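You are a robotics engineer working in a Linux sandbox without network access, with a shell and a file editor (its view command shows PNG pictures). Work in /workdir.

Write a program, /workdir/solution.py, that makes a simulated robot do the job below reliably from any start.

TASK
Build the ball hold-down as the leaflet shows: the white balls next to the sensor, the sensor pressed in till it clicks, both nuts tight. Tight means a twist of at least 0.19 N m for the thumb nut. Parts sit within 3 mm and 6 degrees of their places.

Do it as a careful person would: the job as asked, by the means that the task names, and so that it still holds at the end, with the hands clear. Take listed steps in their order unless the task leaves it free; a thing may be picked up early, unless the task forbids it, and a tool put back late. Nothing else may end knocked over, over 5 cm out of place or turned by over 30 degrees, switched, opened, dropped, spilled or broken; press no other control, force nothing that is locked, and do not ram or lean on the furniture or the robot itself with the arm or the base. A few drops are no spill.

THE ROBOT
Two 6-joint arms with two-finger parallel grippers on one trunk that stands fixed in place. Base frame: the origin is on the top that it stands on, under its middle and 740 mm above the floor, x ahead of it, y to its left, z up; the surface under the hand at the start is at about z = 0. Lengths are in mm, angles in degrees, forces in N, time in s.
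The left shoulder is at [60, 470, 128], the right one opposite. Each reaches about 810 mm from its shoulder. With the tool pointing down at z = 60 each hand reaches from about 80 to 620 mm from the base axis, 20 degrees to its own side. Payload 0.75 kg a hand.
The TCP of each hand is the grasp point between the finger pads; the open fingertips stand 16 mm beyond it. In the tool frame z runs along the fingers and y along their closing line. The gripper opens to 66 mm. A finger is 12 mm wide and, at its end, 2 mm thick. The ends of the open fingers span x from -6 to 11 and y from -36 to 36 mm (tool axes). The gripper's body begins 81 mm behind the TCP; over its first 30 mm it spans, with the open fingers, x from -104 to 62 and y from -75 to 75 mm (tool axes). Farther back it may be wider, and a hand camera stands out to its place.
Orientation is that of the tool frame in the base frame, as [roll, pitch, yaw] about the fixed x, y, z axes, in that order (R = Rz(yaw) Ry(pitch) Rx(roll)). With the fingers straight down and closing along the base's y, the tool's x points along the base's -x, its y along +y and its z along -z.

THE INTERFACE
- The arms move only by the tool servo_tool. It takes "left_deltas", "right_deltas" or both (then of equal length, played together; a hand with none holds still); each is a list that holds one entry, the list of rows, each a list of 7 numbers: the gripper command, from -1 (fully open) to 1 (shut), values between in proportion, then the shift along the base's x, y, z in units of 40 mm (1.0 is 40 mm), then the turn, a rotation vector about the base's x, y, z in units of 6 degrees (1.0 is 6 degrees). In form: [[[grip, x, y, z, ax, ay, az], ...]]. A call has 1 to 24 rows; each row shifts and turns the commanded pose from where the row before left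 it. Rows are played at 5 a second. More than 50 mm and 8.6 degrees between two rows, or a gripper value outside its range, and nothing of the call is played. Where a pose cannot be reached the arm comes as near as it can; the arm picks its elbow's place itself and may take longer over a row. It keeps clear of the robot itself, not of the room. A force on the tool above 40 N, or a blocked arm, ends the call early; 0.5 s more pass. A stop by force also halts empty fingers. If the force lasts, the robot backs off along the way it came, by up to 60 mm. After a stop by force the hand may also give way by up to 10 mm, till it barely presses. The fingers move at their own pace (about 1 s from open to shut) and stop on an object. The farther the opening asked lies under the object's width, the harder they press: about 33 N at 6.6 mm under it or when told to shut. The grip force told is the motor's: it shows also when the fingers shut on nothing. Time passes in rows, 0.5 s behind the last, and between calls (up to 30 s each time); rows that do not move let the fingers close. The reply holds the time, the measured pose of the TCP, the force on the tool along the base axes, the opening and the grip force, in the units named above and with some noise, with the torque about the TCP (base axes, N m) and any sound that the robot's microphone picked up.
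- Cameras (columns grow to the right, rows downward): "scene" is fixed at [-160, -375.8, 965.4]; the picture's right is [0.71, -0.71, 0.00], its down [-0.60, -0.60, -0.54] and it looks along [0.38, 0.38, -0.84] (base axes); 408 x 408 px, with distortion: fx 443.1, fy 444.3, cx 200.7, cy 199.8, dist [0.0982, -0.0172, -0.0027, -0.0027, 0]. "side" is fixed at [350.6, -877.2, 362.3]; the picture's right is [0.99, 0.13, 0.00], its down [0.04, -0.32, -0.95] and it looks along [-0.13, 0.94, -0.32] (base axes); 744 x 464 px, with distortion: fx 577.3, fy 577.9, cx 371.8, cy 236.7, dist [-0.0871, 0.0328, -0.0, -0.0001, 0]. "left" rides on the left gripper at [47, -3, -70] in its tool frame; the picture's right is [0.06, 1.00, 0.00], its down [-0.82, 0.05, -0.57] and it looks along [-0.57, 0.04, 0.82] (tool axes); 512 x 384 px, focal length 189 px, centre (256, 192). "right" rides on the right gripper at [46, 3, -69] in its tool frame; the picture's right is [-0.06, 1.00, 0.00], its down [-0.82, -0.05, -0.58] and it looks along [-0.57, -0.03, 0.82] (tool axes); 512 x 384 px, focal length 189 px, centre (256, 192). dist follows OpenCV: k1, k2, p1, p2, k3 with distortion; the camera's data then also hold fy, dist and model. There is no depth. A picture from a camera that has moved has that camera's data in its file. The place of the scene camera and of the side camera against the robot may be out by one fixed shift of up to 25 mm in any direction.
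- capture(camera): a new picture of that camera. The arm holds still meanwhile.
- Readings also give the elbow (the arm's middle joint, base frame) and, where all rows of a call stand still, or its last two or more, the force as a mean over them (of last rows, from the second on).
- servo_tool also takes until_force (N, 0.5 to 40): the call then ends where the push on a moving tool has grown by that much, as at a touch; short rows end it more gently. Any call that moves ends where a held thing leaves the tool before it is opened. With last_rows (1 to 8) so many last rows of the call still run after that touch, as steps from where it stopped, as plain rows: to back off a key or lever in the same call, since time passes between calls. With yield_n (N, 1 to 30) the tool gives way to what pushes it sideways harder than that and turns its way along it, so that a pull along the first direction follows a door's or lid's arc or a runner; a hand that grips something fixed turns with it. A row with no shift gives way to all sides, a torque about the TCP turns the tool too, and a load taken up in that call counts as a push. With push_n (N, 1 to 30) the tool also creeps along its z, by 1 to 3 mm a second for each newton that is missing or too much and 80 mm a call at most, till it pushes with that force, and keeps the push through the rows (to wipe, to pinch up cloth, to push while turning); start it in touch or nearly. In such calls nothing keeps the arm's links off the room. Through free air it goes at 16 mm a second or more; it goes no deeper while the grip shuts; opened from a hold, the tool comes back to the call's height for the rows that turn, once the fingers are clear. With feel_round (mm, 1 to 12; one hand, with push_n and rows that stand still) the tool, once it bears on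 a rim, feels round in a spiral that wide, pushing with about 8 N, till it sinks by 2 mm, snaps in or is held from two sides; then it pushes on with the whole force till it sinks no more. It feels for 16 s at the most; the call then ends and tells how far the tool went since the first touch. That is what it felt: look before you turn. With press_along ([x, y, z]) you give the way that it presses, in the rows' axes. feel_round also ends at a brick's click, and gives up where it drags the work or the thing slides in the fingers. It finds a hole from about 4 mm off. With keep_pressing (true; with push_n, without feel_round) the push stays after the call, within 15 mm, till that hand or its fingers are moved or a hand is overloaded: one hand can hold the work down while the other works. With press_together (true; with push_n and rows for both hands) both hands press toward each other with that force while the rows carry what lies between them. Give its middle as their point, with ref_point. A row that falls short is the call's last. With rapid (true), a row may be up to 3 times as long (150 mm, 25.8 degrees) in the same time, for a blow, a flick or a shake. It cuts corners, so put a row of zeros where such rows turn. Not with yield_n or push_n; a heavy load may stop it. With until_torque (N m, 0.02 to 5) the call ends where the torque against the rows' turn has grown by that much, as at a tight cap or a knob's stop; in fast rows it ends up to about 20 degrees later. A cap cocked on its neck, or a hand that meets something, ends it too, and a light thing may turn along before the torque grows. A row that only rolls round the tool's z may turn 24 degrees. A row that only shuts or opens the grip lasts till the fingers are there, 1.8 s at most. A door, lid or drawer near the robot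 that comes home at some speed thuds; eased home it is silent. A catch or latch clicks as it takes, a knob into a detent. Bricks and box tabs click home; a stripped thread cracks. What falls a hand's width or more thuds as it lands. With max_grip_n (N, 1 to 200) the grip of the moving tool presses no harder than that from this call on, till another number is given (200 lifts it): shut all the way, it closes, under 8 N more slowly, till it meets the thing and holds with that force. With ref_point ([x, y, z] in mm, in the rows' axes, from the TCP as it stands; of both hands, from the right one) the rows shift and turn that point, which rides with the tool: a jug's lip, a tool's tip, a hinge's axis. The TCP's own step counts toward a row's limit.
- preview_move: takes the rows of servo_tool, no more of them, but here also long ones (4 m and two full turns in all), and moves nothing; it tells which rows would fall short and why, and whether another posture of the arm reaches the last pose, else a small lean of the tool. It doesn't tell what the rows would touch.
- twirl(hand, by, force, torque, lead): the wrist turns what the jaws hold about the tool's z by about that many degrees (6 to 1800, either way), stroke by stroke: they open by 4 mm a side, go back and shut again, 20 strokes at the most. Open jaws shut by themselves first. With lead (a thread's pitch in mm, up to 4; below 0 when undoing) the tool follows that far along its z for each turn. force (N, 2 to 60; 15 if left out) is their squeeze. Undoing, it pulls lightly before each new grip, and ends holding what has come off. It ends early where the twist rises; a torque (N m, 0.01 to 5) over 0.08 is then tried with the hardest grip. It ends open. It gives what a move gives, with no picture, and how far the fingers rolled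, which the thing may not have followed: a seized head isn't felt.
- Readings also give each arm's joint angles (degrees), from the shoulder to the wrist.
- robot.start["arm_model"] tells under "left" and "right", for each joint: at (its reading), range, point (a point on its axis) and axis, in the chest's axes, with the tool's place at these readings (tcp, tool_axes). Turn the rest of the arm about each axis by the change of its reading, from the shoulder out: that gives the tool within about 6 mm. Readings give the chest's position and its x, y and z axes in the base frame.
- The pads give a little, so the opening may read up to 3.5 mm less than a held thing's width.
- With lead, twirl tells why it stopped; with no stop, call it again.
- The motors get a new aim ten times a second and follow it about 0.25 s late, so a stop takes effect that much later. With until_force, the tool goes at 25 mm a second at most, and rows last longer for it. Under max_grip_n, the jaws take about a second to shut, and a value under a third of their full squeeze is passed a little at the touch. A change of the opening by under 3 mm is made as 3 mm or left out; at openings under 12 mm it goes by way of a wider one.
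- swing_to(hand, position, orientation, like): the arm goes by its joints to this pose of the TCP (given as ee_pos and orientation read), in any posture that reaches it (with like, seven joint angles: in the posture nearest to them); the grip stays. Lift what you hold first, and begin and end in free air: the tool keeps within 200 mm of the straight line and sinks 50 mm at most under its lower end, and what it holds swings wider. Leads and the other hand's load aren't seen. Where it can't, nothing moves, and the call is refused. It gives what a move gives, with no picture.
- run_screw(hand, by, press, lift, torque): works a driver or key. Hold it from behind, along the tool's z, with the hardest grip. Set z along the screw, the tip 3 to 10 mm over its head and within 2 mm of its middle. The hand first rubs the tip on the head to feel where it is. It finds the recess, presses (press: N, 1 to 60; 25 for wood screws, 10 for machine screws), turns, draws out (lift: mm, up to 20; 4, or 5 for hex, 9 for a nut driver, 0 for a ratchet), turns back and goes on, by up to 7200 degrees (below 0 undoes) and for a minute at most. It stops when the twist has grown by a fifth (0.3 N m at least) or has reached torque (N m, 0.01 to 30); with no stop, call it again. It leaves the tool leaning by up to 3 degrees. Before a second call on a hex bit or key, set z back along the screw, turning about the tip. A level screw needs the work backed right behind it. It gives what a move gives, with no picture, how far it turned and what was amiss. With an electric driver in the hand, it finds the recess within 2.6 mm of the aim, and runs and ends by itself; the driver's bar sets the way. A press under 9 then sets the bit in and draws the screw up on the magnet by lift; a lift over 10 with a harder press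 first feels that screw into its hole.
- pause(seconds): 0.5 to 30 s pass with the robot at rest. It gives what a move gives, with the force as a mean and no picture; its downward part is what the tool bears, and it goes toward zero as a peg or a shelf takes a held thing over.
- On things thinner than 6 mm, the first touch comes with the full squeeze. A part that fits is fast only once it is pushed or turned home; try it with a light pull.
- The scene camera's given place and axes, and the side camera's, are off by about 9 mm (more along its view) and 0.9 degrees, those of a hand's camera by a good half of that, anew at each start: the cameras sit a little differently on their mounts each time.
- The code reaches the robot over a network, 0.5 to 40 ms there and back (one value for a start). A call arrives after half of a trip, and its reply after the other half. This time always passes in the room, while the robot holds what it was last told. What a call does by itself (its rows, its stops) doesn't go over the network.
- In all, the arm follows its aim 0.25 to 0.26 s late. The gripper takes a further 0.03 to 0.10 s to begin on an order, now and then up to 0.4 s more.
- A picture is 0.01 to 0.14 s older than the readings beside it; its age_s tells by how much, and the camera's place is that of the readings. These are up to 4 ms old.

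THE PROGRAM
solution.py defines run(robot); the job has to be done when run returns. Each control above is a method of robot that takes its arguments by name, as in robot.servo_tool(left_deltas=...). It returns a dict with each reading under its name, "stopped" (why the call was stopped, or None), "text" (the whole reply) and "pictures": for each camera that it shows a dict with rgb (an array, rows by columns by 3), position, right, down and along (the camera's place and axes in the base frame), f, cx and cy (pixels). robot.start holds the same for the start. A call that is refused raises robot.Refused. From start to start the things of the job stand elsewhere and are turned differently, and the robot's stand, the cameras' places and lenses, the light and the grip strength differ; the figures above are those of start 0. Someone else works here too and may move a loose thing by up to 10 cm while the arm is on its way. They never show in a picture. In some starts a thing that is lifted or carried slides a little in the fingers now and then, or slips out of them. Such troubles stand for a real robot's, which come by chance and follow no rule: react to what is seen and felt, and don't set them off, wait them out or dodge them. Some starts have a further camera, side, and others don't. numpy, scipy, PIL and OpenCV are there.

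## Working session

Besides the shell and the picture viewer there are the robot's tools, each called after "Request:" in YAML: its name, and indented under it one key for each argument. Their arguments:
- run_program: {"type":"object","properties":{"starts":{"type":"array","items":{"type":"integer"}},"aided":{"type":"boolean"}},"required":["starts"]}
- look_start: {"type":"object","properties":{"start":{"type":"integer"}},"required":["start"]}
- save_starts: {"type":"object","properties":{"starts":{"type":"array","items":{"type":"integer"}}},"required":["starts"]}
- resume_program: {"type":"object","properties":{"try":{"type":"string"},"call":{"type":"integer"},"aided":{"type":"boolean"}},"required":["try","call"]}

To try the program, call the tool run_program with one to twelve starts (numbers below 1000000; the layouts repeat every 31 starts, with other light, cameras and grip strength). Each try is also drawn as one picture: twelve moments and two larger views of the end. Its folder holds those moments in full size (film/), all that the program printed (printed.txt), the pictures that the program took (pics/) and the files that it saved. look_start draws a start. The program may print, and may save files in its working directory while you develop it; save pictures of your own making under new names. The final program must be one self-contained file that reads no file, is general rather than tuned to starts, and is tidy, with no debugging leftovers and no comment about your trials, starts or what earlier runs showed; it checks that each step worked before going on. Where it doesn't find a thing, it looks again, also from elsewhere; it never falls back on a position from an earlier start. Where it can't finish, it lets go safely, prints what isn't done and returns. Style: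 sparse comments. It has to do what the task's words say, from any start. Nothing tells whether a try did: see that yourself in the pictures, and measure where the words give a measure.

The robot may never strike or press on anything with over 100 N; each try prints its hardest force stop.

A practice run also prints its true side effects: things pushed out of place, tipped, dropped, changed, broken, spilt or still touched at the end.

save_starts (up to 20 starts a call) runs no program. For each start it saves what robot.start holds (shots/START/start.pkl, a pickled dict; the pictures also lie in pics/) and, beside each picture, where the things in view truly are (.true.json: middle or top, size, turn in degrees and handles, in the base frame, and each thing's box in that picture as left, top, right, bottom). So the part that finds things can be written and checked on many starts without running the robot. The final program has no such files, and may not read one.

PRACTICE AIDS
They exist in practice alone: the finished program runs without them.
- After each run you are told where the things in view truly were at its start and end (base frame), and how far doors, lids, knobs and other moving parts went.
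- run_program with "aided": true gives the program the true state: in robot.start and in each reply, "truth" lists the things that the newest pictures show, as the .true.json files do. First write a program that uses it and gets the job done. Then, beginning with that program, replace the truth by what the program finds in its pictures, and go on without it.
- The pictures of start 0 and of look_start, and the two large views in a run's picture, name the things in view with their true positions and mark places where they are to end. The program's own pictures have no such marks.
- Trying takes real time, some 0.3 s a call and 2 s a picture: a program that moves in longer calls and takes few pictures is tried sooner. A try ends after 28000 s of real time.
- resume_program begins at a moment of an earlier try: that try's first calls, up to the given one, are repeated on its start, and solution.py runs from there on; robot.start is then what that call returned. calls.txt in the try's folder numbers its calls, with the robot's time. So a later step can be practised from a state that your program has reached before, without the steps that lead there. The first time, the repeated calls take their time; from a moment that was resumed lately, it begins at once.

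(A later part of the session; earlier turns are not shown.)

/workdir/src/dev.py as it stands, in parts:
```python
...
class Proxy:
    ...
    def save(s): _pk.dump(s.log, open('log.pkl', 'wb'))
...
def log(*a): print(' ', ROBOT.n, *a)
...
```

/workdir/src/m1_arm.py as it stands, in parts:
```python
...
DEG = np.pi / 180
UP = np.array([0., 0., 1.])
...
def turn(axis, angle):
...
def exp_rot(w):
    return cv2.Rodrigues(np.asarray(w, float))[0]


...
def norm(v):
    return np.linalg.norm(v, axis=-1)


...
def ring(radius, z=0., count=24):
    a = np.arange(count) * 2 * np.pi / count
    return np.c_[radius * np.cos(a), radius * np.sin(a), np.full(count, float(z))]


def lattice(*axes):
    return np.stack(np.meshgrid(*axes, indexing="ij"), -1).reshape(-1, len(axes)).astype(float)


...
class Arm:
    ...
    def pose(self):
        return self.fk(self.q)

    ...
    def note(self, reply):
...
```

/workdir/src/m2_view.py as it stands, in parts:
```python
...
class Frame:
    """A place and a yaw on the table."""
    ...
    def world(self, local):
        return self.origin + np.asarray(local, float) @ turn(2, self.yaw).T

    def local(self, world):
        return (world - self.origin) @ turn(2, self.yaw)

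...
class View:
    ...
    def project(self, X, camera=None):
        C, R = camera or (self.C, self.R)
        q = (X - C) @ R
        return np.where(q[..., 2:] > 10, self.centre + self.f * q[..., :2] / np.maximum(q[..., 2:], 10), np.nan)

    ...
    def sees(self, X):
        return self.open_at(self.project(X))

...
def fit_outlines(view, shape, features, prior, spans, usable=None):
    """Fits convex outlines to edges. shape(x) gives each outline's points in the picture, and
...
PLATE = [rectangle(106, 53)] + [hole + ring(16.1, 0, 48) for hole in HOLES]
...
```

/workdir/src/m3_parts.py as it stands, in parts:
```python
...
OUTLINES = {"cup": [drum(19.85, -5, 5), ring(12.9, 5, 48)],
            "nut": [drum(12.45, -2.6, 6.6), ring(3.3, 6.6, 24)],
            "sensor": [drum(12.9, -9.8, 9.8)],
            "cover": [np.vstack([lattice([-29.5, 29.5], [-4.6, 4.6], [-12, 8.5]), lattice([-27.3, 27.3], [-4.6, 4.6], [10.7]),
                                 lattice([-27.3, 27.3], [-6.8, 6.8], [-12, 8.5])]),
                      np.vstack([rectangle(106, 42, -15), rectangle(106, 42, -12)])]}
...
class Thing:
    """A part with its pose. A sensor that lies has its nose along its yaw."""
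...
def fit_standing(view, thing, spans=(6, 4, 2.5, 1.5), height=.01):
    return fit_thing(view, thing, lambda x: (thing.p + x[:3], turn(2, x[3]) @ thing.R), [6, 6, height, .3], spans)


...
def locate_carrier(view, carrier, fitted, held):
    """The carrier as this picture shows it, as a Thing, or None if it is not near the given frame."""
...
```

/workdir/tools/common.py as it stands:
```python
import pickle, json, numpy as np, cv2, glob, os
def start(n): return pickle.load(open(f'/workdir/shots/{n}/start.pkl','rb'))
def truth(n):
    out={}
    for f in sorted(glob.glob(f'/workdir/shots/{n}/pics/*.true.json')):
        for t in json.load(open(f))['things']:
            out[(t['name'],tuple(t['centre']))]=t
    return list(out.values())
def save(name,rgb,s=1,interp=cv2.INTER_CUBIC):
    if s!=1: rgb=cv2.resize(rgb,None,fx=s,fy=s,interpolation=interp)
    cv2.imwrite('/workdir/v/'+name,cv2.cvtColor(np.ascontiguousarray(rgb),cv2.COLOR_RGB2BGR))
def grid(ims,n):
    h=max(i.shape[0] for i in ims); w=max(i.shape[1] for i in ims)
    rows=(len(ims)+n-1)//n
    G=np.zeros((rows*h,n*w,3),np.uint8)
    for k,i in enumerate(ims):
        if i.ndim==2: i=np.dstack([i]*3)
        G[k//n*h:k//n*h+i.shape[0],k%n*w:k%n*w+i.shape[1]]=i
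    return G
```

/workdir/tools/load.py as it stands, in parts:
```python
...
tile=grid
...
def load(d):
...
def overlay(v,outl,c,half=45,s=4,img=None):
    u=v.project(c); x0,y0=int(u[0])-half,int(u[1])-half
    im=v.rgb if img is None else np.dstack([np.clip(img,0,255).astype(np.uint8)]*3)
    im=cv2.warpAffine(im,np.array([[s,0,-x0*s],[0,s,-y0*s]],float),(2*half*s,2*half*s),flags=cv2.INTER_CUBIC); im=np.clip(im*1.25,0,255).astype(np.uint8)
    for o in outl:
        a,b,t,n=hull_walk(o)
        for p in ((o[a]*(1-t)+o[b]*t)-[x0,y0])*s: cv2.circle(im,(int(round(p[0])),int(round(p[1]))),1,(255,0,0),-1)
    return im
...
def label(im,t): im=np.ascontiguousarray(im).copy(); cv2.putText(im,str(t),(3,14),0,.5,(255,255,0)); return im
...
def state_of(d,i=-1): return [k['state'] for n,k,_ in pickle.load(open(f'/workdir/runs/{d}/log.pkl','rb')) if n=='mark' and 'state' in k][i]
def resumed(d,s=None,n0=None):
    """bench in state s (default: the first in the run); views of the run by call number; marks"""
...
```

```bash
cd /workdir/tools; cat > a.py <<'E'
from load import *
L=pickle.load(open('/workdir/runs/032_start29/log.pkl','rb')); n=0
for nm,k,rep in L:
    if nm=='mark': 
        if 48<=n<=56 or n>285: print('   mark',{a:b for a,b in k.items() if a not in('state','held')})
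        continue
    if nm=='start': continue
    n+=1
    if 48<=n<=56 or n>285:
        if nm=='servo_tool':
            h='left' if 'left_deltas' in k else 'right'
            print(n,h,len(k[h+'_deltas'][0]),k[h+'_deltas'][0][-1][0],{a:b for a,b in k.items() if 'deltas' not in a},rep['clock'],rep[h+'_ee_pos'],rep[h+'_wrist_force'],rep[h+'_gripper_width'],rep[h+'_gripper_force'],rep.get('heard'),rep['stopped'],[ (t['centre'],t['tilt']) for t in rep.get('truth',[]) if 'sensor' in t['name'] or 'prox' in t['name']])
        else: print(n,nm,k)
print(set(t['name'] for nm,k,rep in L for t in rep.get('truth') or []))
E
python a.py
```

```text
48 capture {'camera': 'right'}
   mark {'tag': 'state', 'n': 48, 'kind': 'finding the carrier'}
49 right 14 -1.0 {} 84.5 [119.2, -86.1, 76.1] [0.0, 1.3, -0.7] 65.9 0.0 None None []
50 capture {'camera': 'right'}
51 right 4 -0.5969696969696972 {} 86.0 [117.7, -91.0, 40.4] [0.5, 1.7, 0.6] 52.9 0.1 None None []
52 right 3 -0.5969696969696972 {} 87.1 [116.8, -90.9, 24.2] [-0.5, -0.1, 1.2] 52.9 0.1 None None []
53 right 1 1.0 {} 88.6 [116.6, -90.7, 23.7] [-0.2, 0.3, 0.0] 0.0 21.3 None None []
54 right 1 -0.5969696969696972 {} 90.1 [115.9, -90.9, 23.4] [0.2, -0.2, 0.7] 52.5 0.0 None None []
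55 right 5 -0.5969696969696972 {} 91.6 [113.6, -87.9, 100.0] [0.4, -0.6, -1.6] 52.5 0.1 None None []
56 right 1 -1.0 {} 92.5 [113.6, -87.6, 101.1] [1.1, 0.2, -1.0] 65.5 0.1 None None []
286 right 4 -0.17575757575757578 {} 451.7 [139.7, -174.3, 54.4] [0.2, 0.4, 0.4] 39.1 0.0 None None []
287 right 3 -0.17575757575757578 {} 452.9 [140.8, -174.7, 32.7] [0.3, -0.1, 1.4] 39.1 0.0 None None []
288 right 1 1.0 {} 453.8 [141.5, -174.9, 32.3] [0.1, 0.0, 4.4] 24.4 29.2 None None []
289 right 5 1.0 {} 455.3 [141.0, -172.9, 84.3] [0.7, -0.3, -1.9] 24.4 28.8 None None []
   mark {'tag': 'fetched', 'n': 289, 'kind': 'sensor', 'arm': 'right', 'place': array([128.,   0.,  10.])}
290 right 10 1.0 {} 457.8 [334.0, -83.3, 78.5] [-2.0, -3.5, 0.7] 24.4 28.9 None None []
291 right 2 1.0 {} 458.7 [333.7, -85.5, 71.5] [1.2, 1.4, 0.7] 24.4 28.8 None None []
292 capture {'camera': 'right'}
   mark {'tag': 'plate', 'n': 292, 'x': array([ 1.55, -2.16,  1.06, -0.  , -0.  , -0.  ]), 'support': np.float64(0.6886792452830188), 'matched': array([30., 14., 18., 25., 17., 25., 17.]), 'seen': array([37, 20, 30, 33, 37, 34, 21])}
   mark {'tag': 'hand', 'n': 292, 'x': array([-0.7 , -0.33, -0.36, -0.  ,  0.09,  0.  ]), 'support': np.float64(0.9772727272727273)}
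293 right 3 1.0 {} 459.9 [334.6, -88.2, 66.3] [1.8, 3.5, -0.5] 24.4 29.3 None None []
294 right 2 1.0 {} 460.8 [334.5, -88.5, 65.8] [-0.1, -0.3, -0.4] 24.4 29.1 None None []
295 right 2 1.0 {} 461.7 [336.8, -89.7, 65.8] [0.6, -1.1, 0.7] 24.4 29.2 None None []
296 right 2 1.0 {} 462.6 [335.2, -88.4, 66.0] [1.3, 1.9, 0.1] 24.4 28.8 None None []
297 right 2 1.0 {} 463.5 [335.0, -88.4, 66.0] [0.5, 1.3, -0.7] 24.4 28.6 None None []
298 right 2 1.0 {} 464.4 [336.0, -90.2, 64.8] [1.3, 2.3, -0.6] 24.4 28.9 None None []
299 right 5 1.0 {} 465.9 [334.0, -91.8, 59.5] [0.1, -1.2, 7.7] 24.4 28.7 None None []
300 right 4 1.0 {} 467.2 [333.9, -90.9, 58.9] [-2.3, -2.2, 11.6] 24.4 29.3 None None []
301 right 3 1.0 {} 468.3 [334.0, -90.2, 58.7] [-2.4, -2.2, 12.7] 24.4 28.7 None None []
302 right 19 1.0 {} 472.6 [335.4, -91.4, 58.6] [0.6, -0.2, 10.2] 24.4 29.2 None None []
303 right 18 1.0 {} 476.8 [336.0, -91.4, 58.4] [-0.7, -1.4, 12.6] 24.4 28.8 None None []
304 right 3 1.0 {} 477.9 [333.9, -90.8, 69.8] [-1.5, -2.5, 0.0] 24.4 29.1 None None []
305 capture {'camera': 'right'}
   mark {'tag': 'plate', 'n': 305, 'x': array([-1.14,  2.49, -0.72, -0.  , -0.  ,  0.  ]), 'support': np.float64(0.7393162393162394), 'matched': array([31., 22., 20., 27., 29., 23., 21.]), 'seen': array([38, 26, 30, 34, 42, 33, 31])}
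   mark {'tag': 'hand', 'n': 305, 'x': array([-0.39, -0.08, -0.12, -0.  ,  0.04,  0.  ]), 'support': np.float64(1.0)}
306 right 4 1.0 {} 479.2 [335.3, -87.8, 63.7] [1.9, 2.7, -0.2] 24.4 29.1 None None []
307 right 2 1.0 {} 480.2 [336.3, -86.8, 64.0] [0.6, 1.6, 0.0] 24.4 29.6 None None []
308 right 2 1.0 {} 481.1 [335.2, -88.0, 63.8] [1.3, 0.7, -0.8] 24.4 29.1 None None []
309 right 2 1.0 {} 482.0 [334.9, -87.5, 63.9] [0.5, 0.1, -1.4] 24.4 29.5 None None []
310 right 2 1.0 {} 482.9 [336.1, -87.0, 64.1] [1.3, 0.4, 0.3] 24.4 28.6 None None []
311 right 2 1.0 {} 483.8 [334.5, -87.0, 64.2] [0.3, 0.3, -0.5] 24.4 28.7 None None []
312 right 5 1.0 {} 485.3 [333.9, -87.4, 58.7] [0.2, -0.9, 9.6] 24.4 29.0 None None []
313 right 3 1.0 {} 486.4 [333.9, -87.4, 58.6] [-1.8, -2.5, 13.1] 24.4 29.0 None None []
314 right 3 1.0 {} 487.5 [334.0, -87.2, 58.6] [-1.2, -3.2, 12.8] 24.4 28.8 None None []
315 right 19 1.0 {} 491.8 [334.5, -87.2, 52.1] [-2.6, -3.6, 0.3] 24.4 29.1 None None []
316 right 5 1.0 {} 493.3 [334.4, -87.2, 46.2] [0.9, -1.1, 1.0] 24.4 29.1 None None []
317 right 6 1.0 {'push_n': 14, 'press_along': [0, 0, -1]} 495.0 [334.5, -87.3, 42.6] [-3.5, -4.3, 15.6] 24.4 28.5 None None []
318 right 6 1.0 {'push_n': 20, 'press_along': [0, 0, -1]} 496.7 [334.6, -87.3, 42.5] [-4.0, -8.4, 20.9] 24.4 29.3 None None []
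319 right 6 1.0 {'push_n': 26, 'press_along': [0, 0, -1]} 498.4 [334.7, -87.2, 42.5] [-6.0, -9.3, 26.0] 24.4 28.9 None None []
320 right 5 1.0 {} 499.9 [330.7, -90.8, 75.0] [-0.4, -0.3, -2.1] 24.4 28.7 None None []
321 right 1 1.0 {} 500.6 [330.8, -90.7, 75.3] [0.1, 0.2, -1.6] 24.4 29.2 None None []
322 right 10 1.0 {} 503.2 [200.6, -229.5, 75.3] [1.3, 2.5, -0.1] 24.4 29.2 None None []
323 right 4 1.0 {} 504.5 [201.4, -236.0, 43.3] [0.6, 1.8, -0.3] 24.4 29.5 None None []
324 right 5 1.0 {} 506.0 [201.4, -236.6, 33.0] [-1.3, -2.3, 9.3] 24.4 28.9 None None []
325 right 1 -0.20606060606060606 {} 507.8 [200.9, -236.6, 33.2] [-0.9, 0.0, -0.8] 39.5 0.0 None None []
326 right 5 -0.20606060606060606 {} 509.3 [201.4, -236.5, 81.3] [-0.3, -0.4, -1.5] 39.5 0.2 None None []
327 right 11 -0.20606060606060606 {} 512.0 [274.9, -448.4, 259.5] [-0.2, 0.6, -1.2] 39.5 0.0 None None []
328 right 2 -0.20606060606060606 {} 512.9 [272.7, -449.5, 259.8] [1.8, -0.4, 1.7] 39.5 0.1 None None []
329 left 2 -0.41515151515151527 {} 513.8 [272.4, 455.2, 258.9] [-1.4, 0.1, -1.2] 46.2 0.2 None None []
{'ball cup', 'steel ball', 'ball cover', 'nylon ball', 'ball carrier', 'thumb nut'}
```

View /workdir/runs/032_start29/film.png

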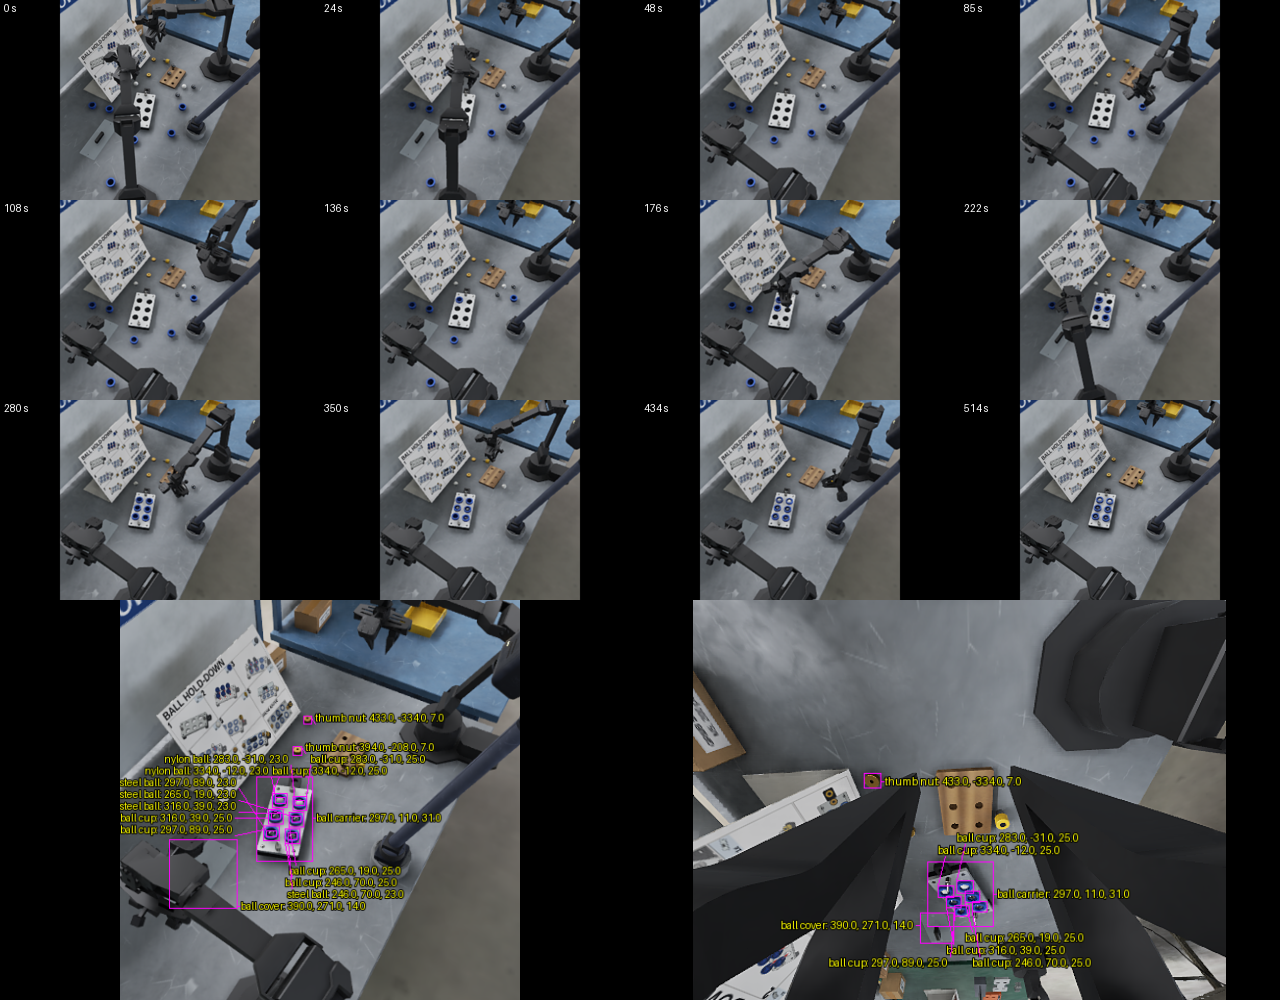

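```bash
cd /workdir/tools; cat > a.py <<'E'
from load import *
d='032_start29'
L=pickle.load(open(f'/workdir/runs/{d}/log.pkl','rb'))
b=resumed(d,state_of(d,-1))
s=state_of(d,-1); print(s['held'], s['carrier'])
a=b.arms[1]
for n in list(range(284,292))+list(range(303,326)):
    nm,k,rep=b.replies[n]
    if nm=='servo_tool':
        a.note(rep); p,R=a.pose()
        print(n,b.room.carrier.local(p+R@[3,0,16]),'z',(p+R@[3,0,16])[2].round(1),'axis',R[:,2]@turn(2,b.room.carrier.yaw)/DEG, 'y',R[:,1]@turn(2,b.room.carrier.yaw), rep['right_wrist_force'],rep['right_ft_torque'])
for m in b.marks:
    if m['tag']=='hand' and m['n']>280: print(m)
print(b.replies[319][2]['text'])
ims=[label(np.clip(cv2.resize(b.V[n].rgb[40:300,130:390],None,fx=2.4,fy=2.4,interpolation=cv2.INTER_CUBIC)*1.3,0,255).astype(np.uint8),n) for n in b.V if n>=284]
save('a.png',tile(ims,3))
E
python a.py
```

```text
{'kind': 'sensor', 'p': array([3.12, 0.  , 8.55]), 'R': array([[-0.26, -0.96,  0.  ],
       [-0.96,  0.26,  0.  ],
       [-0.01, -0.  , -1.  ]]), 'score': 0.0, 'trust': 1, 'seen_from': inf} (array([289.21,  28.79,  26.  ]), np.float64(-1.215306454846043))
284 [ 148.38 -216.06   40.96] z 67.0 axis [  0.21  -0.53 -57.29] y [-0.65 -0.76  0.  ] [0.1, 1.0, 1.6] [0.01, -0.02, 0.03]
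286 [ 143.7  -214.48   13.2 ] z 39.2 axis [  0.1   -0.04 -57.3 ] y [-0.65 -0.76 -0.  ] [0.2, 0.4, 0.4] [-0.05, 0.01, 0.03]
287 [ 144.33 -213.67   -8.45] z 17.5 axis [ -0.1   -0.28 -57.29] y [-0.65 -0.76  0.  ] [0.3, -0.1, 1.4] [-0.02, 0.02, -0.03]
288 [ 144.83 -212.99   -8.85] z 17.2 axis [  0.09  -0.05 -57.3 ] y [-0.65 -0.76 -0.  ] [0.1, 0.0, 4.4] [-0.05, 0.04, -0.02]
289 [ 142.89 -212.77   43.04] z 69.0 axis [  0.02   0.02 -57.3 ] y [-0.64 -0.76 -0.  ] [0.7, -0.3, -1.9] [0.02, -0.02, 0.01]
290 [125.96   0.58  38.06] z 64.1 axis [  0.03   0.25 -57.3 ] y [-0.01 -1.   -0.  ] [-2.0, -3.5, 0.7] [-0.02, 0.04, -0.04]
291 [127.89  -0.58  31.08] z 57.1 axis [  0.02  -0.25 -57.3 ] y [-0. -1.  0.] [1.2, 1.4, 0.7] [-0.02, 0.0, 0.02]
303 [132.67  -0.44  17.6 ] z 43.6 axis [ -4.81   0.41 -57.09] y [-0.01 -1.   -0.01] [-0.7, -1.4, 12.6] [-0.18, 0.09, -0.07]
304 [132.88  -2.27  29.35] z 55.4 axis [ -0.08  -0.26 -57.3 ] y [-0.01 -1.    0.  ] [-1.5, -2.5, 0.0] [0.04, 0.0, 0.0]
306 [128.33  -0.07  22.81] z 48.8 axis [ -7.11  -0.17 -56.85] y [-0.01 -1.    0.  ] [1.9, 2.7, -0.2] [-0.04, -0.03, -0.04]
307 [127.65   1.29  23.09] z 49.1 axis [ -7.41   0.13 -56.81] y [-0.01 -1.   -0.  ] [0.6, 1.6, 0.0] [-0.04, 0.02, -0.01]
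308 [128.49  -0.27  22.91] z 48.9 axis [ -7.11  -0.27 -56.85] y [-0.01 -1.    0.01] [1.3, 0.7, -0.8] [0.01, -0.02, -0.01]
309 [127.85  -0.38  23.  ] z 49.0 axis [ -7.31  -0.26 -56.83] y [-0.01 -1.    0.01] [0.5, 0.1, -1.4] [-0.03, -0.01, -0.02]
310 [127.8    1.04  23.19] z 49.2 axis [ -7.31   0.13 -56.83] y [-0.01 -1.   -0.  ] [1.3, 0.4, 0.3] [-0.04, 0.05, -0.02]
311 [127.22  -0.58  23.3 ] z 49.3 axis [ -7.41  -0.26 -56.81] y [-0.01 -1.    0.01] [0.3, 0.3, -0.5] [-0.02, -0.02, 0.03]
312 [127.33  -1.3   17.8 ] z 43.8 axis [ -7.52  -0.39 -56.8 ] y [-0.01 -1.    0.01] [0.2, -0.9, 9.6] [-0.25, 0.12, 0.02]
313 [127.33  -1.3   17.7 ] z 43.7 axis [ -7.52  -0.39 -56.8 ] y [-0.01 -1.    0.01] [-1.8, -2.5, 13.1] [-0.22, 0.21, -0.06]
314 [127.18  -1.11  17.7 ] z 43.7 axis [ -7.51  -0.29 -56.8 ] y [-0.01 -1.    0.01] [-1.2, -3.2, 12.8] [-0.26, 0.23, -0.01]
315 [127.43  -0.68  11.23] z 37.2 axis [ -7.22  -0.5  -56.84] y [-0.01 -1.    0.01] [-2.6, -3.6, 0.3] [-0.04, 0.03, -0.05]
316 [127.38  -0.73   5.34] z 31.3 axis [ -7.22  -0.4  -56.84] y [-0.01 -1.    0.01] [0.9, -1.1, 1.0] [-0.07, 0.06, -0.05]
317 [127.44  -0.59   1.72] z 27.7 axis [ -7.42  -0.13 -56.81] y [-0. -1.  0.] [-3.5, -4.3, 15.6] [-0.27, -0.05, -0.02]
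318 [127.44  -0.47   1.61] z 27.6 axis [ -7.52  -0.03 -56.8 ] y [-0.01 -1.    0.  ] [-4.0, -8.4, 20.9] [-0.44, 0.09, 0.01]
319 [127.35  -0.32   1.6 ] z 27.6 axis [ -7.62   0.07 -56.79] y [-0.01 -1.   -0.  ] [-6.0, -9.3, 26.0] [-0.61, 0.21, 0.04]
320 [129.67  -5.75  34.14] z 60.1 axis [ -6.81  -1.32 -56.87] y [-0.   -1.    0.02] [-0.4, -0.3, -2.1] [0.02, -0.02, 0.01]
321 [129.61  -5.62  34.44] z 60.4 axis [ -6.81  -1.32 -56.87] y [-0.   -1.    0.02] [0.1, 0.2, -1.6] [0.05, 0.03, 0.05]
322 [ 215.34 -177.94   33.86] z 59.9 axis [ -1.2   -0.5  -57.28] y [-0.77 -0.64  0.02] [1.3, 2.5, -0.1] [-0.03, 0.04, 0.03]
323 [ 220.61 -177.76    1.31] z 27.3 axis [ -4.71   5.41 -56.85] y [-0.77 -0.63  0.  ] [0.6, 1.8, -0.3] [-0.02, 0.03, 0.0]
324 [ 221.15 -177.92   -8.97] z 17.0 axis [ -4.73   5.52 -56.83] y [-0.77 -0.64  0.  ] [-1.3, -2.3, 9.3] [-0.2, 0.04, -0.04]
325 [ 220.98 -178.43   -8.77] z 17.2 axis [ -4.72   5.4  -56.85] y [-0.77 -0.64  0.  ] [-0.9, 0.0, -0.8] [0.04, -0.02, -0.01]
{'tag': 'hand', 'n': 292, 'x': array([-0.7 , -0.33, -0.36, -0.  ,  0.09,  0.  ]), 'support': np.float64(0.9772727272727273), 'held': {'kind': 'sensor', 'p': array([3.12, 0.  , 8.55]), 'R': array([[-0.26, -0.96,  0.  ],
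       [-0.96,  0.26,  0.  ],
       [-0.01, -0.  , -1.  ]]), 'score': 0.0, 'trust': 1, 'seen_from': inf}}
{'tag': 'hand', 'n': 305, 'x': array([-0.39, -0.08, -0.12, -0.  ,  0.04,  0.  ]), 'support': np.float64(1.0), 'held': {'kind': 'sensor', 'p': array([ 2.43, -0.33,  8.19]), 'R': array([[-0.26, -0.96, -0.09],
       [-0.96,  0.26,  0.  ],
       [ 0.02,  0.09, -1.  ]]), 'score': 0.0, 'trust': 1, 'seen_from': inf}}
clock: 498.4
left_ee_pos: [268.6, 457.0, 251.3]
left_orientation: [-179.0, -2.2, 92.5]
left_wrist_force: [0.1, 0.9, -0.5]
left_mean force: [-0.17, 0.1, -0.01]
left_ft_torque: [-0.04, -0.03, -0.02]
left_gripper_width: 46.2
left_gripper_force: 0.1
left_joint angles: [5.5, -27.4, 0.0, 111.8, -2.1, 96.9, -82.2]
left_elbow: [-24.9, 478.0, 422.0]
right_ee_pos: [334.7, -87.2, 42.5]
right_orientation: [-179.4, 8.0, -69.4]
right_wrist_force: [-6.0, -9.3, 26.0]
right_mean force: [-5.1, -10.23, 25.64]
right_ft_torque: [-0.61, 0.21, 0.04]
right_gripper_width: 24.4
right_gripper_force: 28.9
right_joint angles: [51.6, 25.9, 0.0, 90.1, 7.6, 59.5, -62.6]
right_elbow: [174.8, -324.8, 371.9]
right joints allow a turn about the tool's z of: [230.0, -110.0]
chest position: [-0.0, 0.1, 128.2]
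chest axes: [[1.0, 0.0, 0.0003], [0.0, 1.0, -0.0001], [-0.0003, 0.0001, 1.0]]
```

View /workdir/v/a.png

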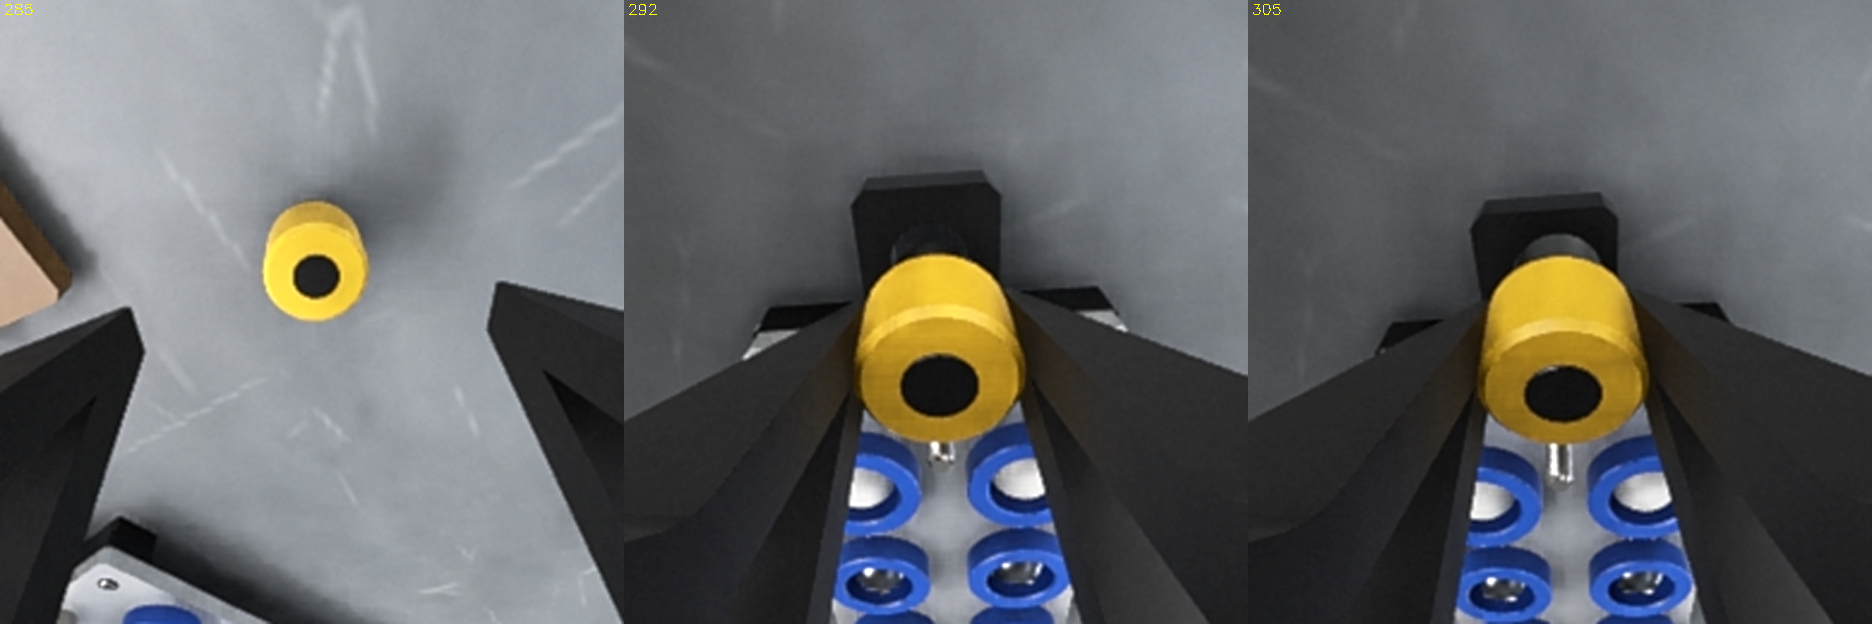

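```bash
cd /workdir/tools
cat > a.py <<'E'
from load import *
d='032_start29'
b=resumed(d,state_of(d,-1))
car=b.room.carrier
car=Frame(*state_of(d,0)['carrier'])
box=np.vstack([lattice([106,145],[-17,17],[0,-26])])
ims=[]
for n,v in b.V.items():
    c=car.world([128,0,-10])
    if v.sees(car.world(box)).all() and norm(c-v.C)<260:
        out=[v.project(car.world(box)),v.project(car.world(box[box[:,2]==0]))]
        h=int(45*v.f/norm(c-v.C))
        ims.append(label(cv2.resize(overlay(v,out,c,h,6,),(380,380)),n))
print(len(ims))
save('a.png',tile(ims[:15],5))
E
python a.py
```

```text
9
```

View /workdir/v/a.png

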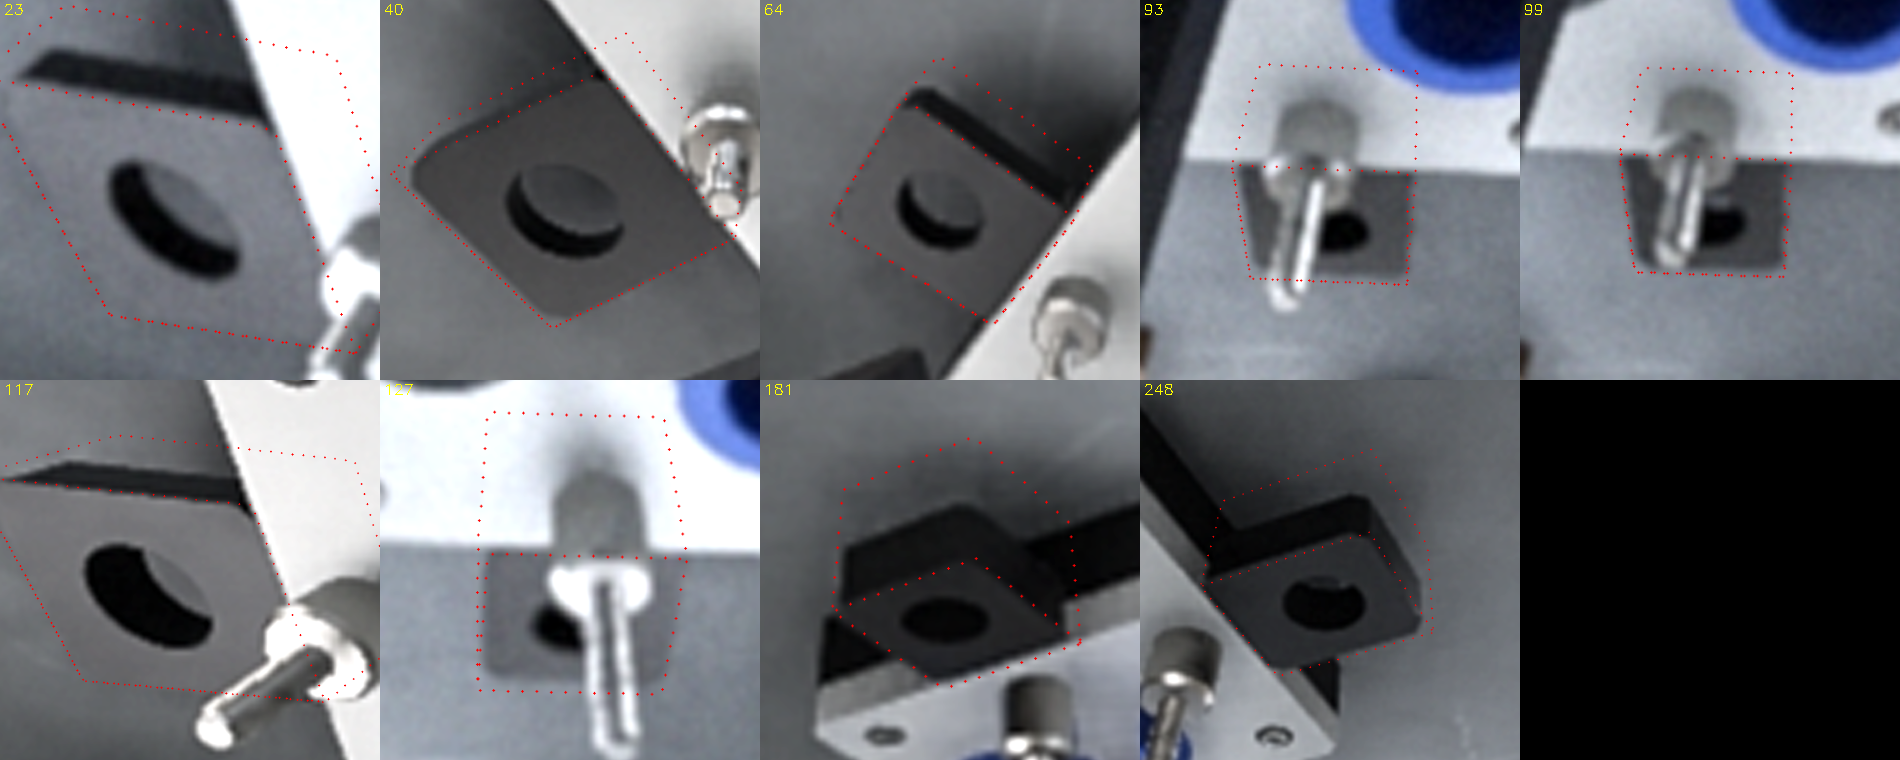

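```bash
cd /workdir/tools; cat > a.py <<'E'
from load import *
d='032_start29'
s=state_of(d,-1)
b=resumed(d,s)
car=Frame(*s['carrier']); print(car, Frame(*state_of(d,0)['carrier']))
def bracket(w,e,t,r=4):
    c=np.vstack([ring(r,0,16)+[e-r,y*(w-r),0] for y in(-1,1)]+[lattice([108],[-w,w],[0])])
    return np.vstack([c,c-t*UP])
ims=[]
for n in (23,40,64,117,181,248):
    v=b.V[n]; fit=[t for t in b.room.fitted if (n>170 and t.kind=='cup')]
    c=locate_carrier(v,car,fit,None)
    f=fit_outlines(v,lambda x:[v.project(c.world(bracket(17+x[0],145+x[1],13+x[2])))],[(-v.light,.05)],[2,2,3],(4,2,1.5))
    print(n,f.x,f.support)
for n in (292,305):
    v=b.V[n]; c=locate_carrier(v,car,b.room.fitted,b.held); print(car.local(c.p),(c.yaw-car.yaw)/DEG)
    for cc in (c,Thing('c',car.origin,turn(2,car.yaw))):
        out=[v.project(cc.world(PLATE[0])),v.project(cc.world(bracket(17,145,13)))]+[v.project(cc.world(t.world(OUTLINES['cup'][0]))) for t in b.room.fitted if t.kind=='cup']
        ims.append(label(overlay(v,out,cc.world([95,0,0]),120,4),n))
save('a.png',tile(ims,2))
E
python a.py
```

```text
Frame(origin=array([289.21,  28.79,  26.  ]), yaw=np.float64(-1.215306454846043)) Frame(origin=array([288.84,  28.59,  26.  ]), yaw=np.float64(5.066593253602849))
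23 [-1.41  1.24  2.13] 0.25316455696202533
40 [ 0.   -0.6  -6.42] 0.6712328767123288
64 [-0.63 -0.67  0.02] 0.46938775510204084
117 [-0.44  0.7  -0.24] 0.2736842105263158
181 [-0.36 -0.49 -0.85] 0.7441860465116279
248 [-0.5  -0.74  0.56] 0.625
[2.56 0.7  1.06] -0.16897577642786923
[-0.22  0.5  -0.75] 0.07499277788071537
```

View /workdir/v/a.png

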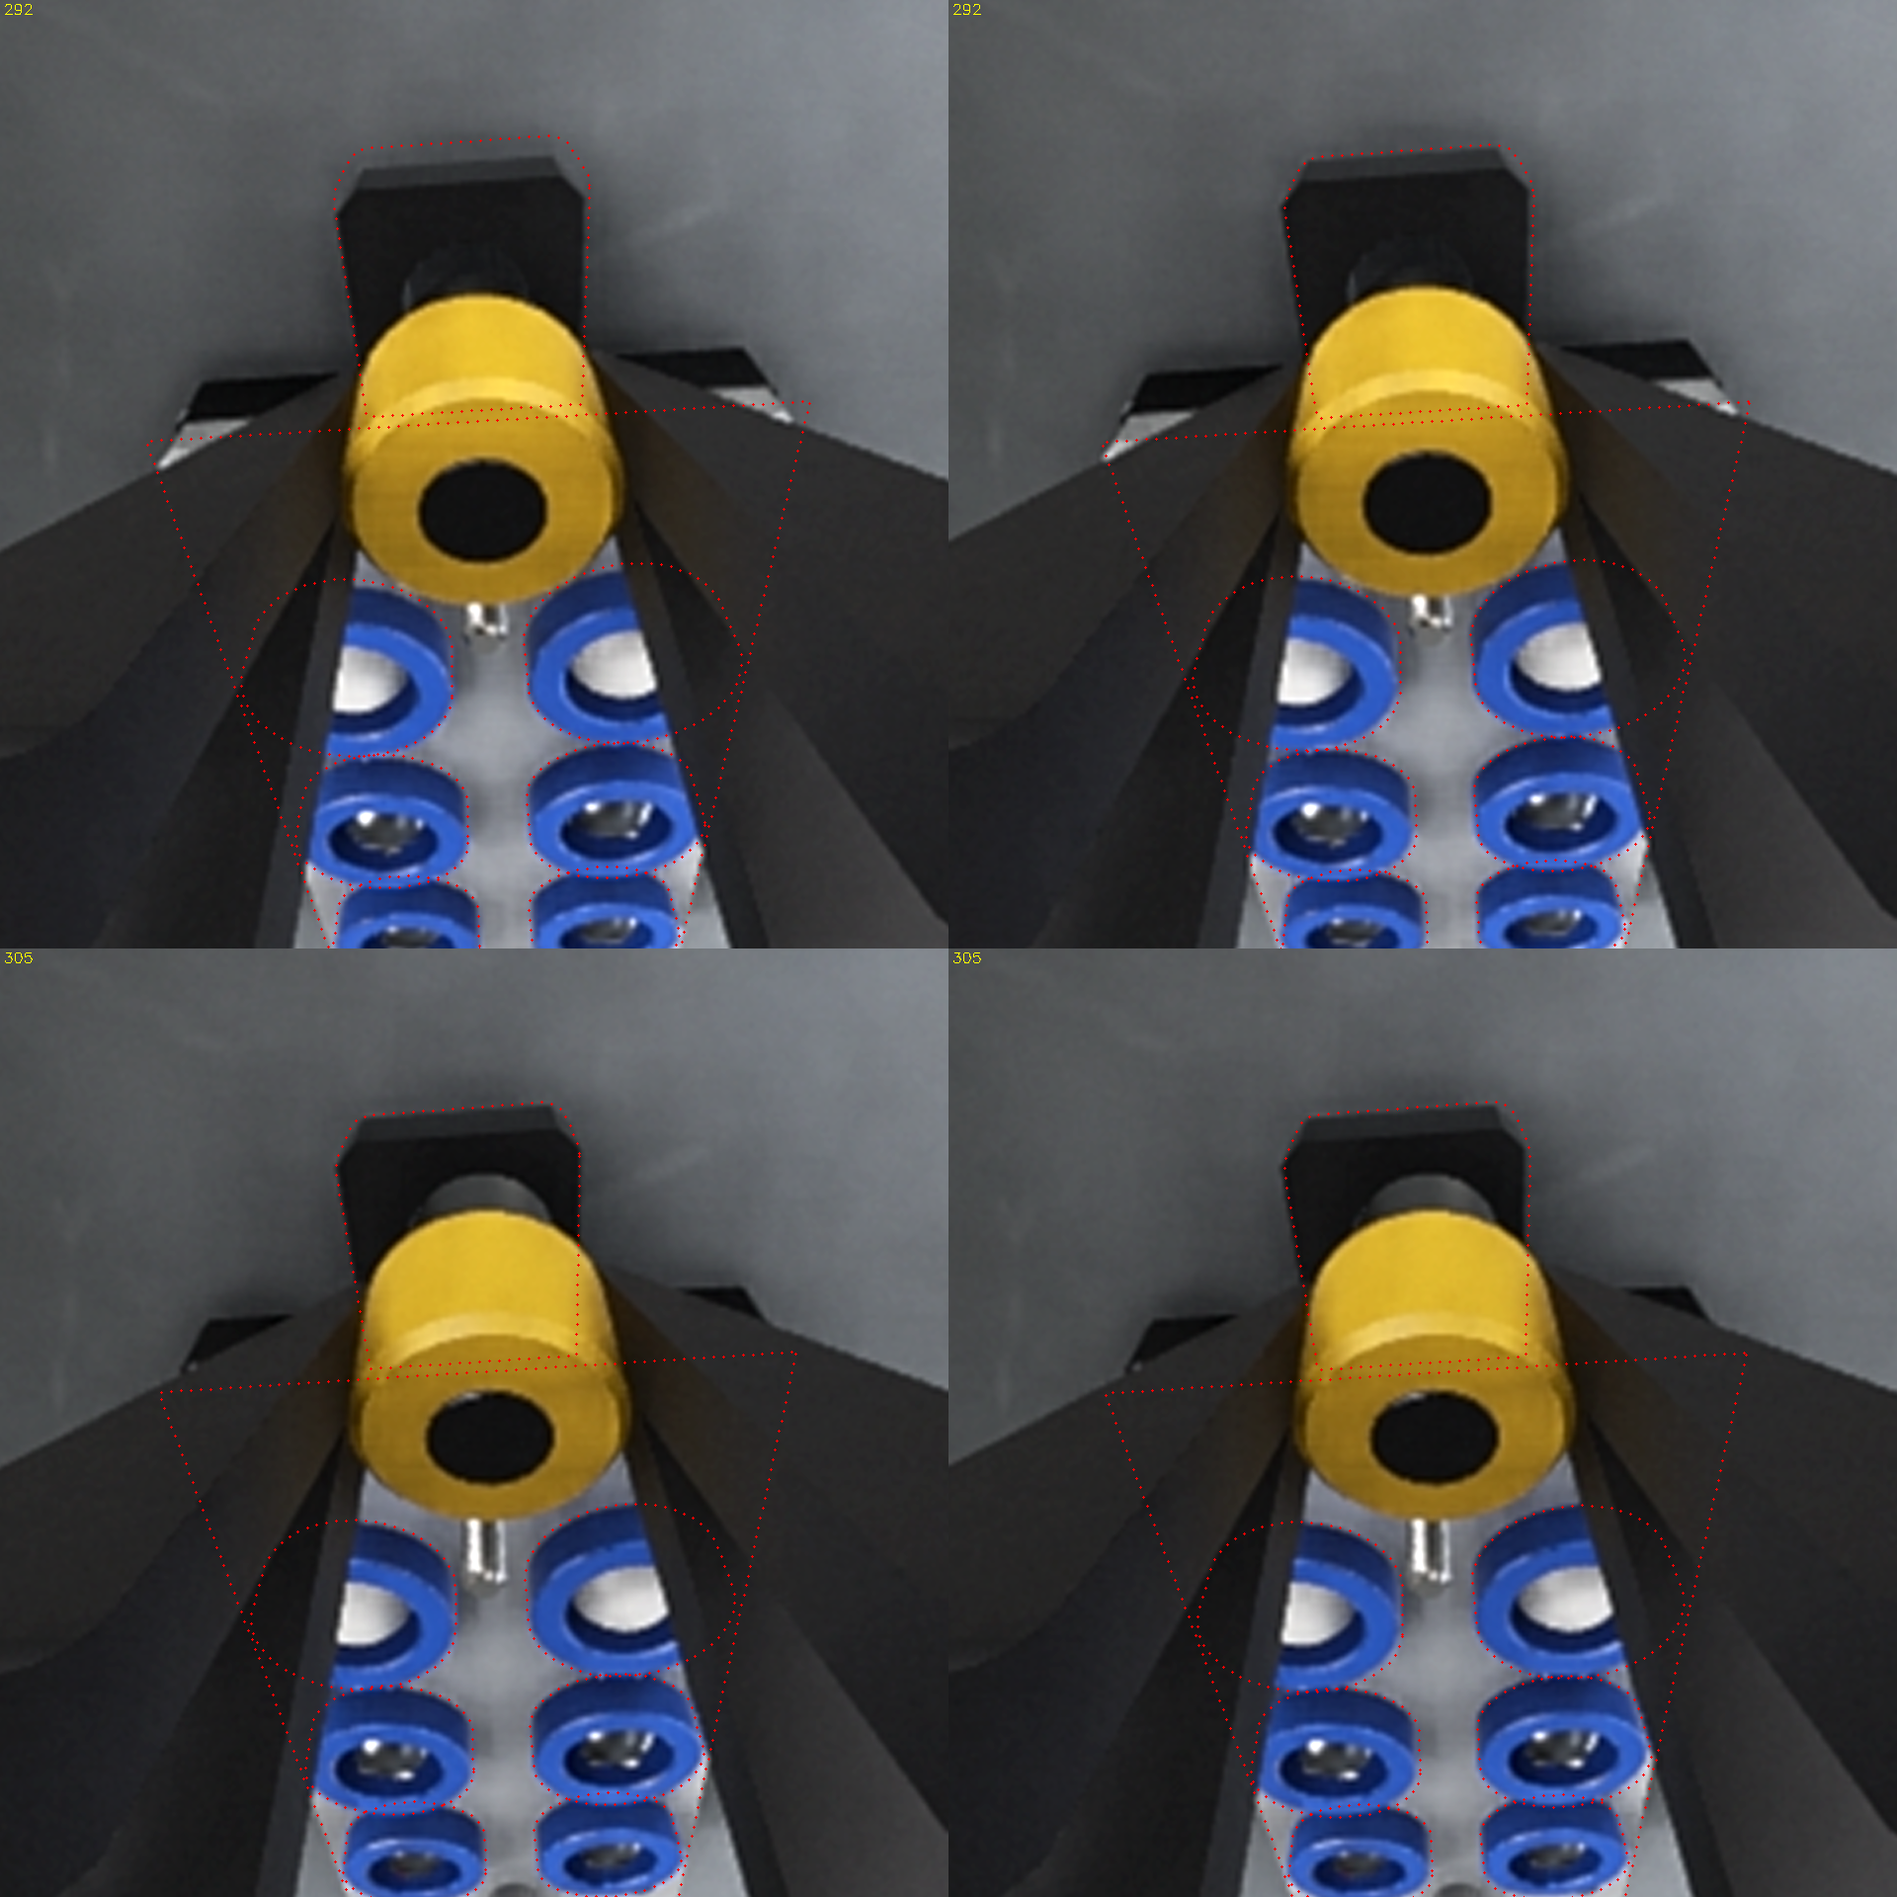

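```bash
cd /workdir/tools; ls ../runs | tr '\n' ' '; cat > a.py <<'E'
from load import *
d='032_start29'
s=state_of(d,-1)
b=resumed(d,s)
def model(x): return [np.vstack([ring(12.9+x[0],-9.8+x[1],48),ring(12.9+x[0],8.3+x[2]-x[3],48),ring(11.4+x[0]-x[3],9.8+x[2],48)]),ring(5+x[4],9.8+x[2]+x[5],32)]
v=b.V[285]; t=fit_standing(v,Thing('sensor',np.array([140,-180,28.]),np.eye(3)))[0]; print(t.p)
f=fit_outlines(v,lambda x:[v.project(t.p+[x[6],x[7],0]+o) for o in model(x)],[(v.red,.1),(-v.light,.1)],[1,1,1,1,1,1,2,2],(3,2,1.5,1.5)); print(f.x,f.support,np.sqrt(np.diag(f.spread)))
ims=[overlay(v,[v.project(t.p+[f.x[6],f.x[7],0]+o) for o in model(f.x)],t.p,40,8)]
for n in (292,305):
    v=b.V[n]; p,R=v.tool; h=b.held; P,RR=p+R@h.p,R@h.R
    for pr in ([1e-3]*6,[1,1e-3,1e-3,1,1,1],[1]*6):
        shape=lambda x:[v.project(P+R@x[6:9]+o@(exp_rot(R@x[9:])@RR).T) for o in model(x)]
        f=fit_outlines(v,shape,[(v.red,.1),(-v.light,.1)],pr+[2.5,1,1.5,.004,.08,.01],(10,6,3,2,1.5,1.5)); print(n,f.x,f.x[10]/DEG,f.support)
    ims.append(overlay(v,shape(f.x),P,64,5))
save('a.png',tile(ims,3))
E
python a.py
```

```text
003_start0 004_start0 005_start0 006_start1 006_start13 006_start17 006_start4 007_start21 007_start6 008_start0 008_start12 008_start14 008_start2 008_start20 008_start21 008_start24 008_start25 008_start26 008_start27 008_start5 008_start6 009_start0 009_start13 009_start5 010_start0 011_start0 012_start0 012_start13 013_start0 013_start13 013_start29 013_start5 014_start13 014_start29 015_start13 016_start13 017_start13 018_start13 019_start13 020_start13 021_start13 022_start13 023_start13 024_start13 024_start29 025_start29 026_start29 027_start29 028_start29 029_start29 030_start29 031_start29 032_start29 [ 138.13 -181.57   28.  ]
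[ 0.01  0.22 -0.2   0.3   0.7   0.1   0.11  0.18] 1.0 [0.11 0.82 0.75 0.64 0.05 0.63 0.1  0.29]
292 [ 0.    0.   -0.   -0.    0.   -0.    1.1  -0.33 -3.22  0.   -0.05  0.  ] -2.742404919613149 0.6883116883116883
292 [ 0.93  0.   -0.    0.55  1.06  0.25 -1.11 -0.42 -0.66 -0.   -0.01  0.  ] -0.5306825852474392 0.9753086419753086
292 [ 0.9   0.35 -0.01  0.42  1.03  0.41 -0.92 -0.42 -0.77 -0.   -0.01 -0.  ] -0.5476147474033005 0.9753086419753086
305 [ 0.    0.   -0.   -0.    0.   -0.    0.1  -0.27 -2.86  0.    0.05 -0.  ] 3.0920574601914845 0.7236842105263158
305 [ 0.9   0.   -0.    0.47  1.12  0.21 -1.85 -0.52 -0.61 -0.01  0.09  0.  ] 5.228817885986928 0.9625
305 [ 0.83  0.41 -0.    0.3   1.07  0.39 -1.49 -0.52 -0.87 -0.01  0.09  0.  ] 5.181901658366945 0.9625
```

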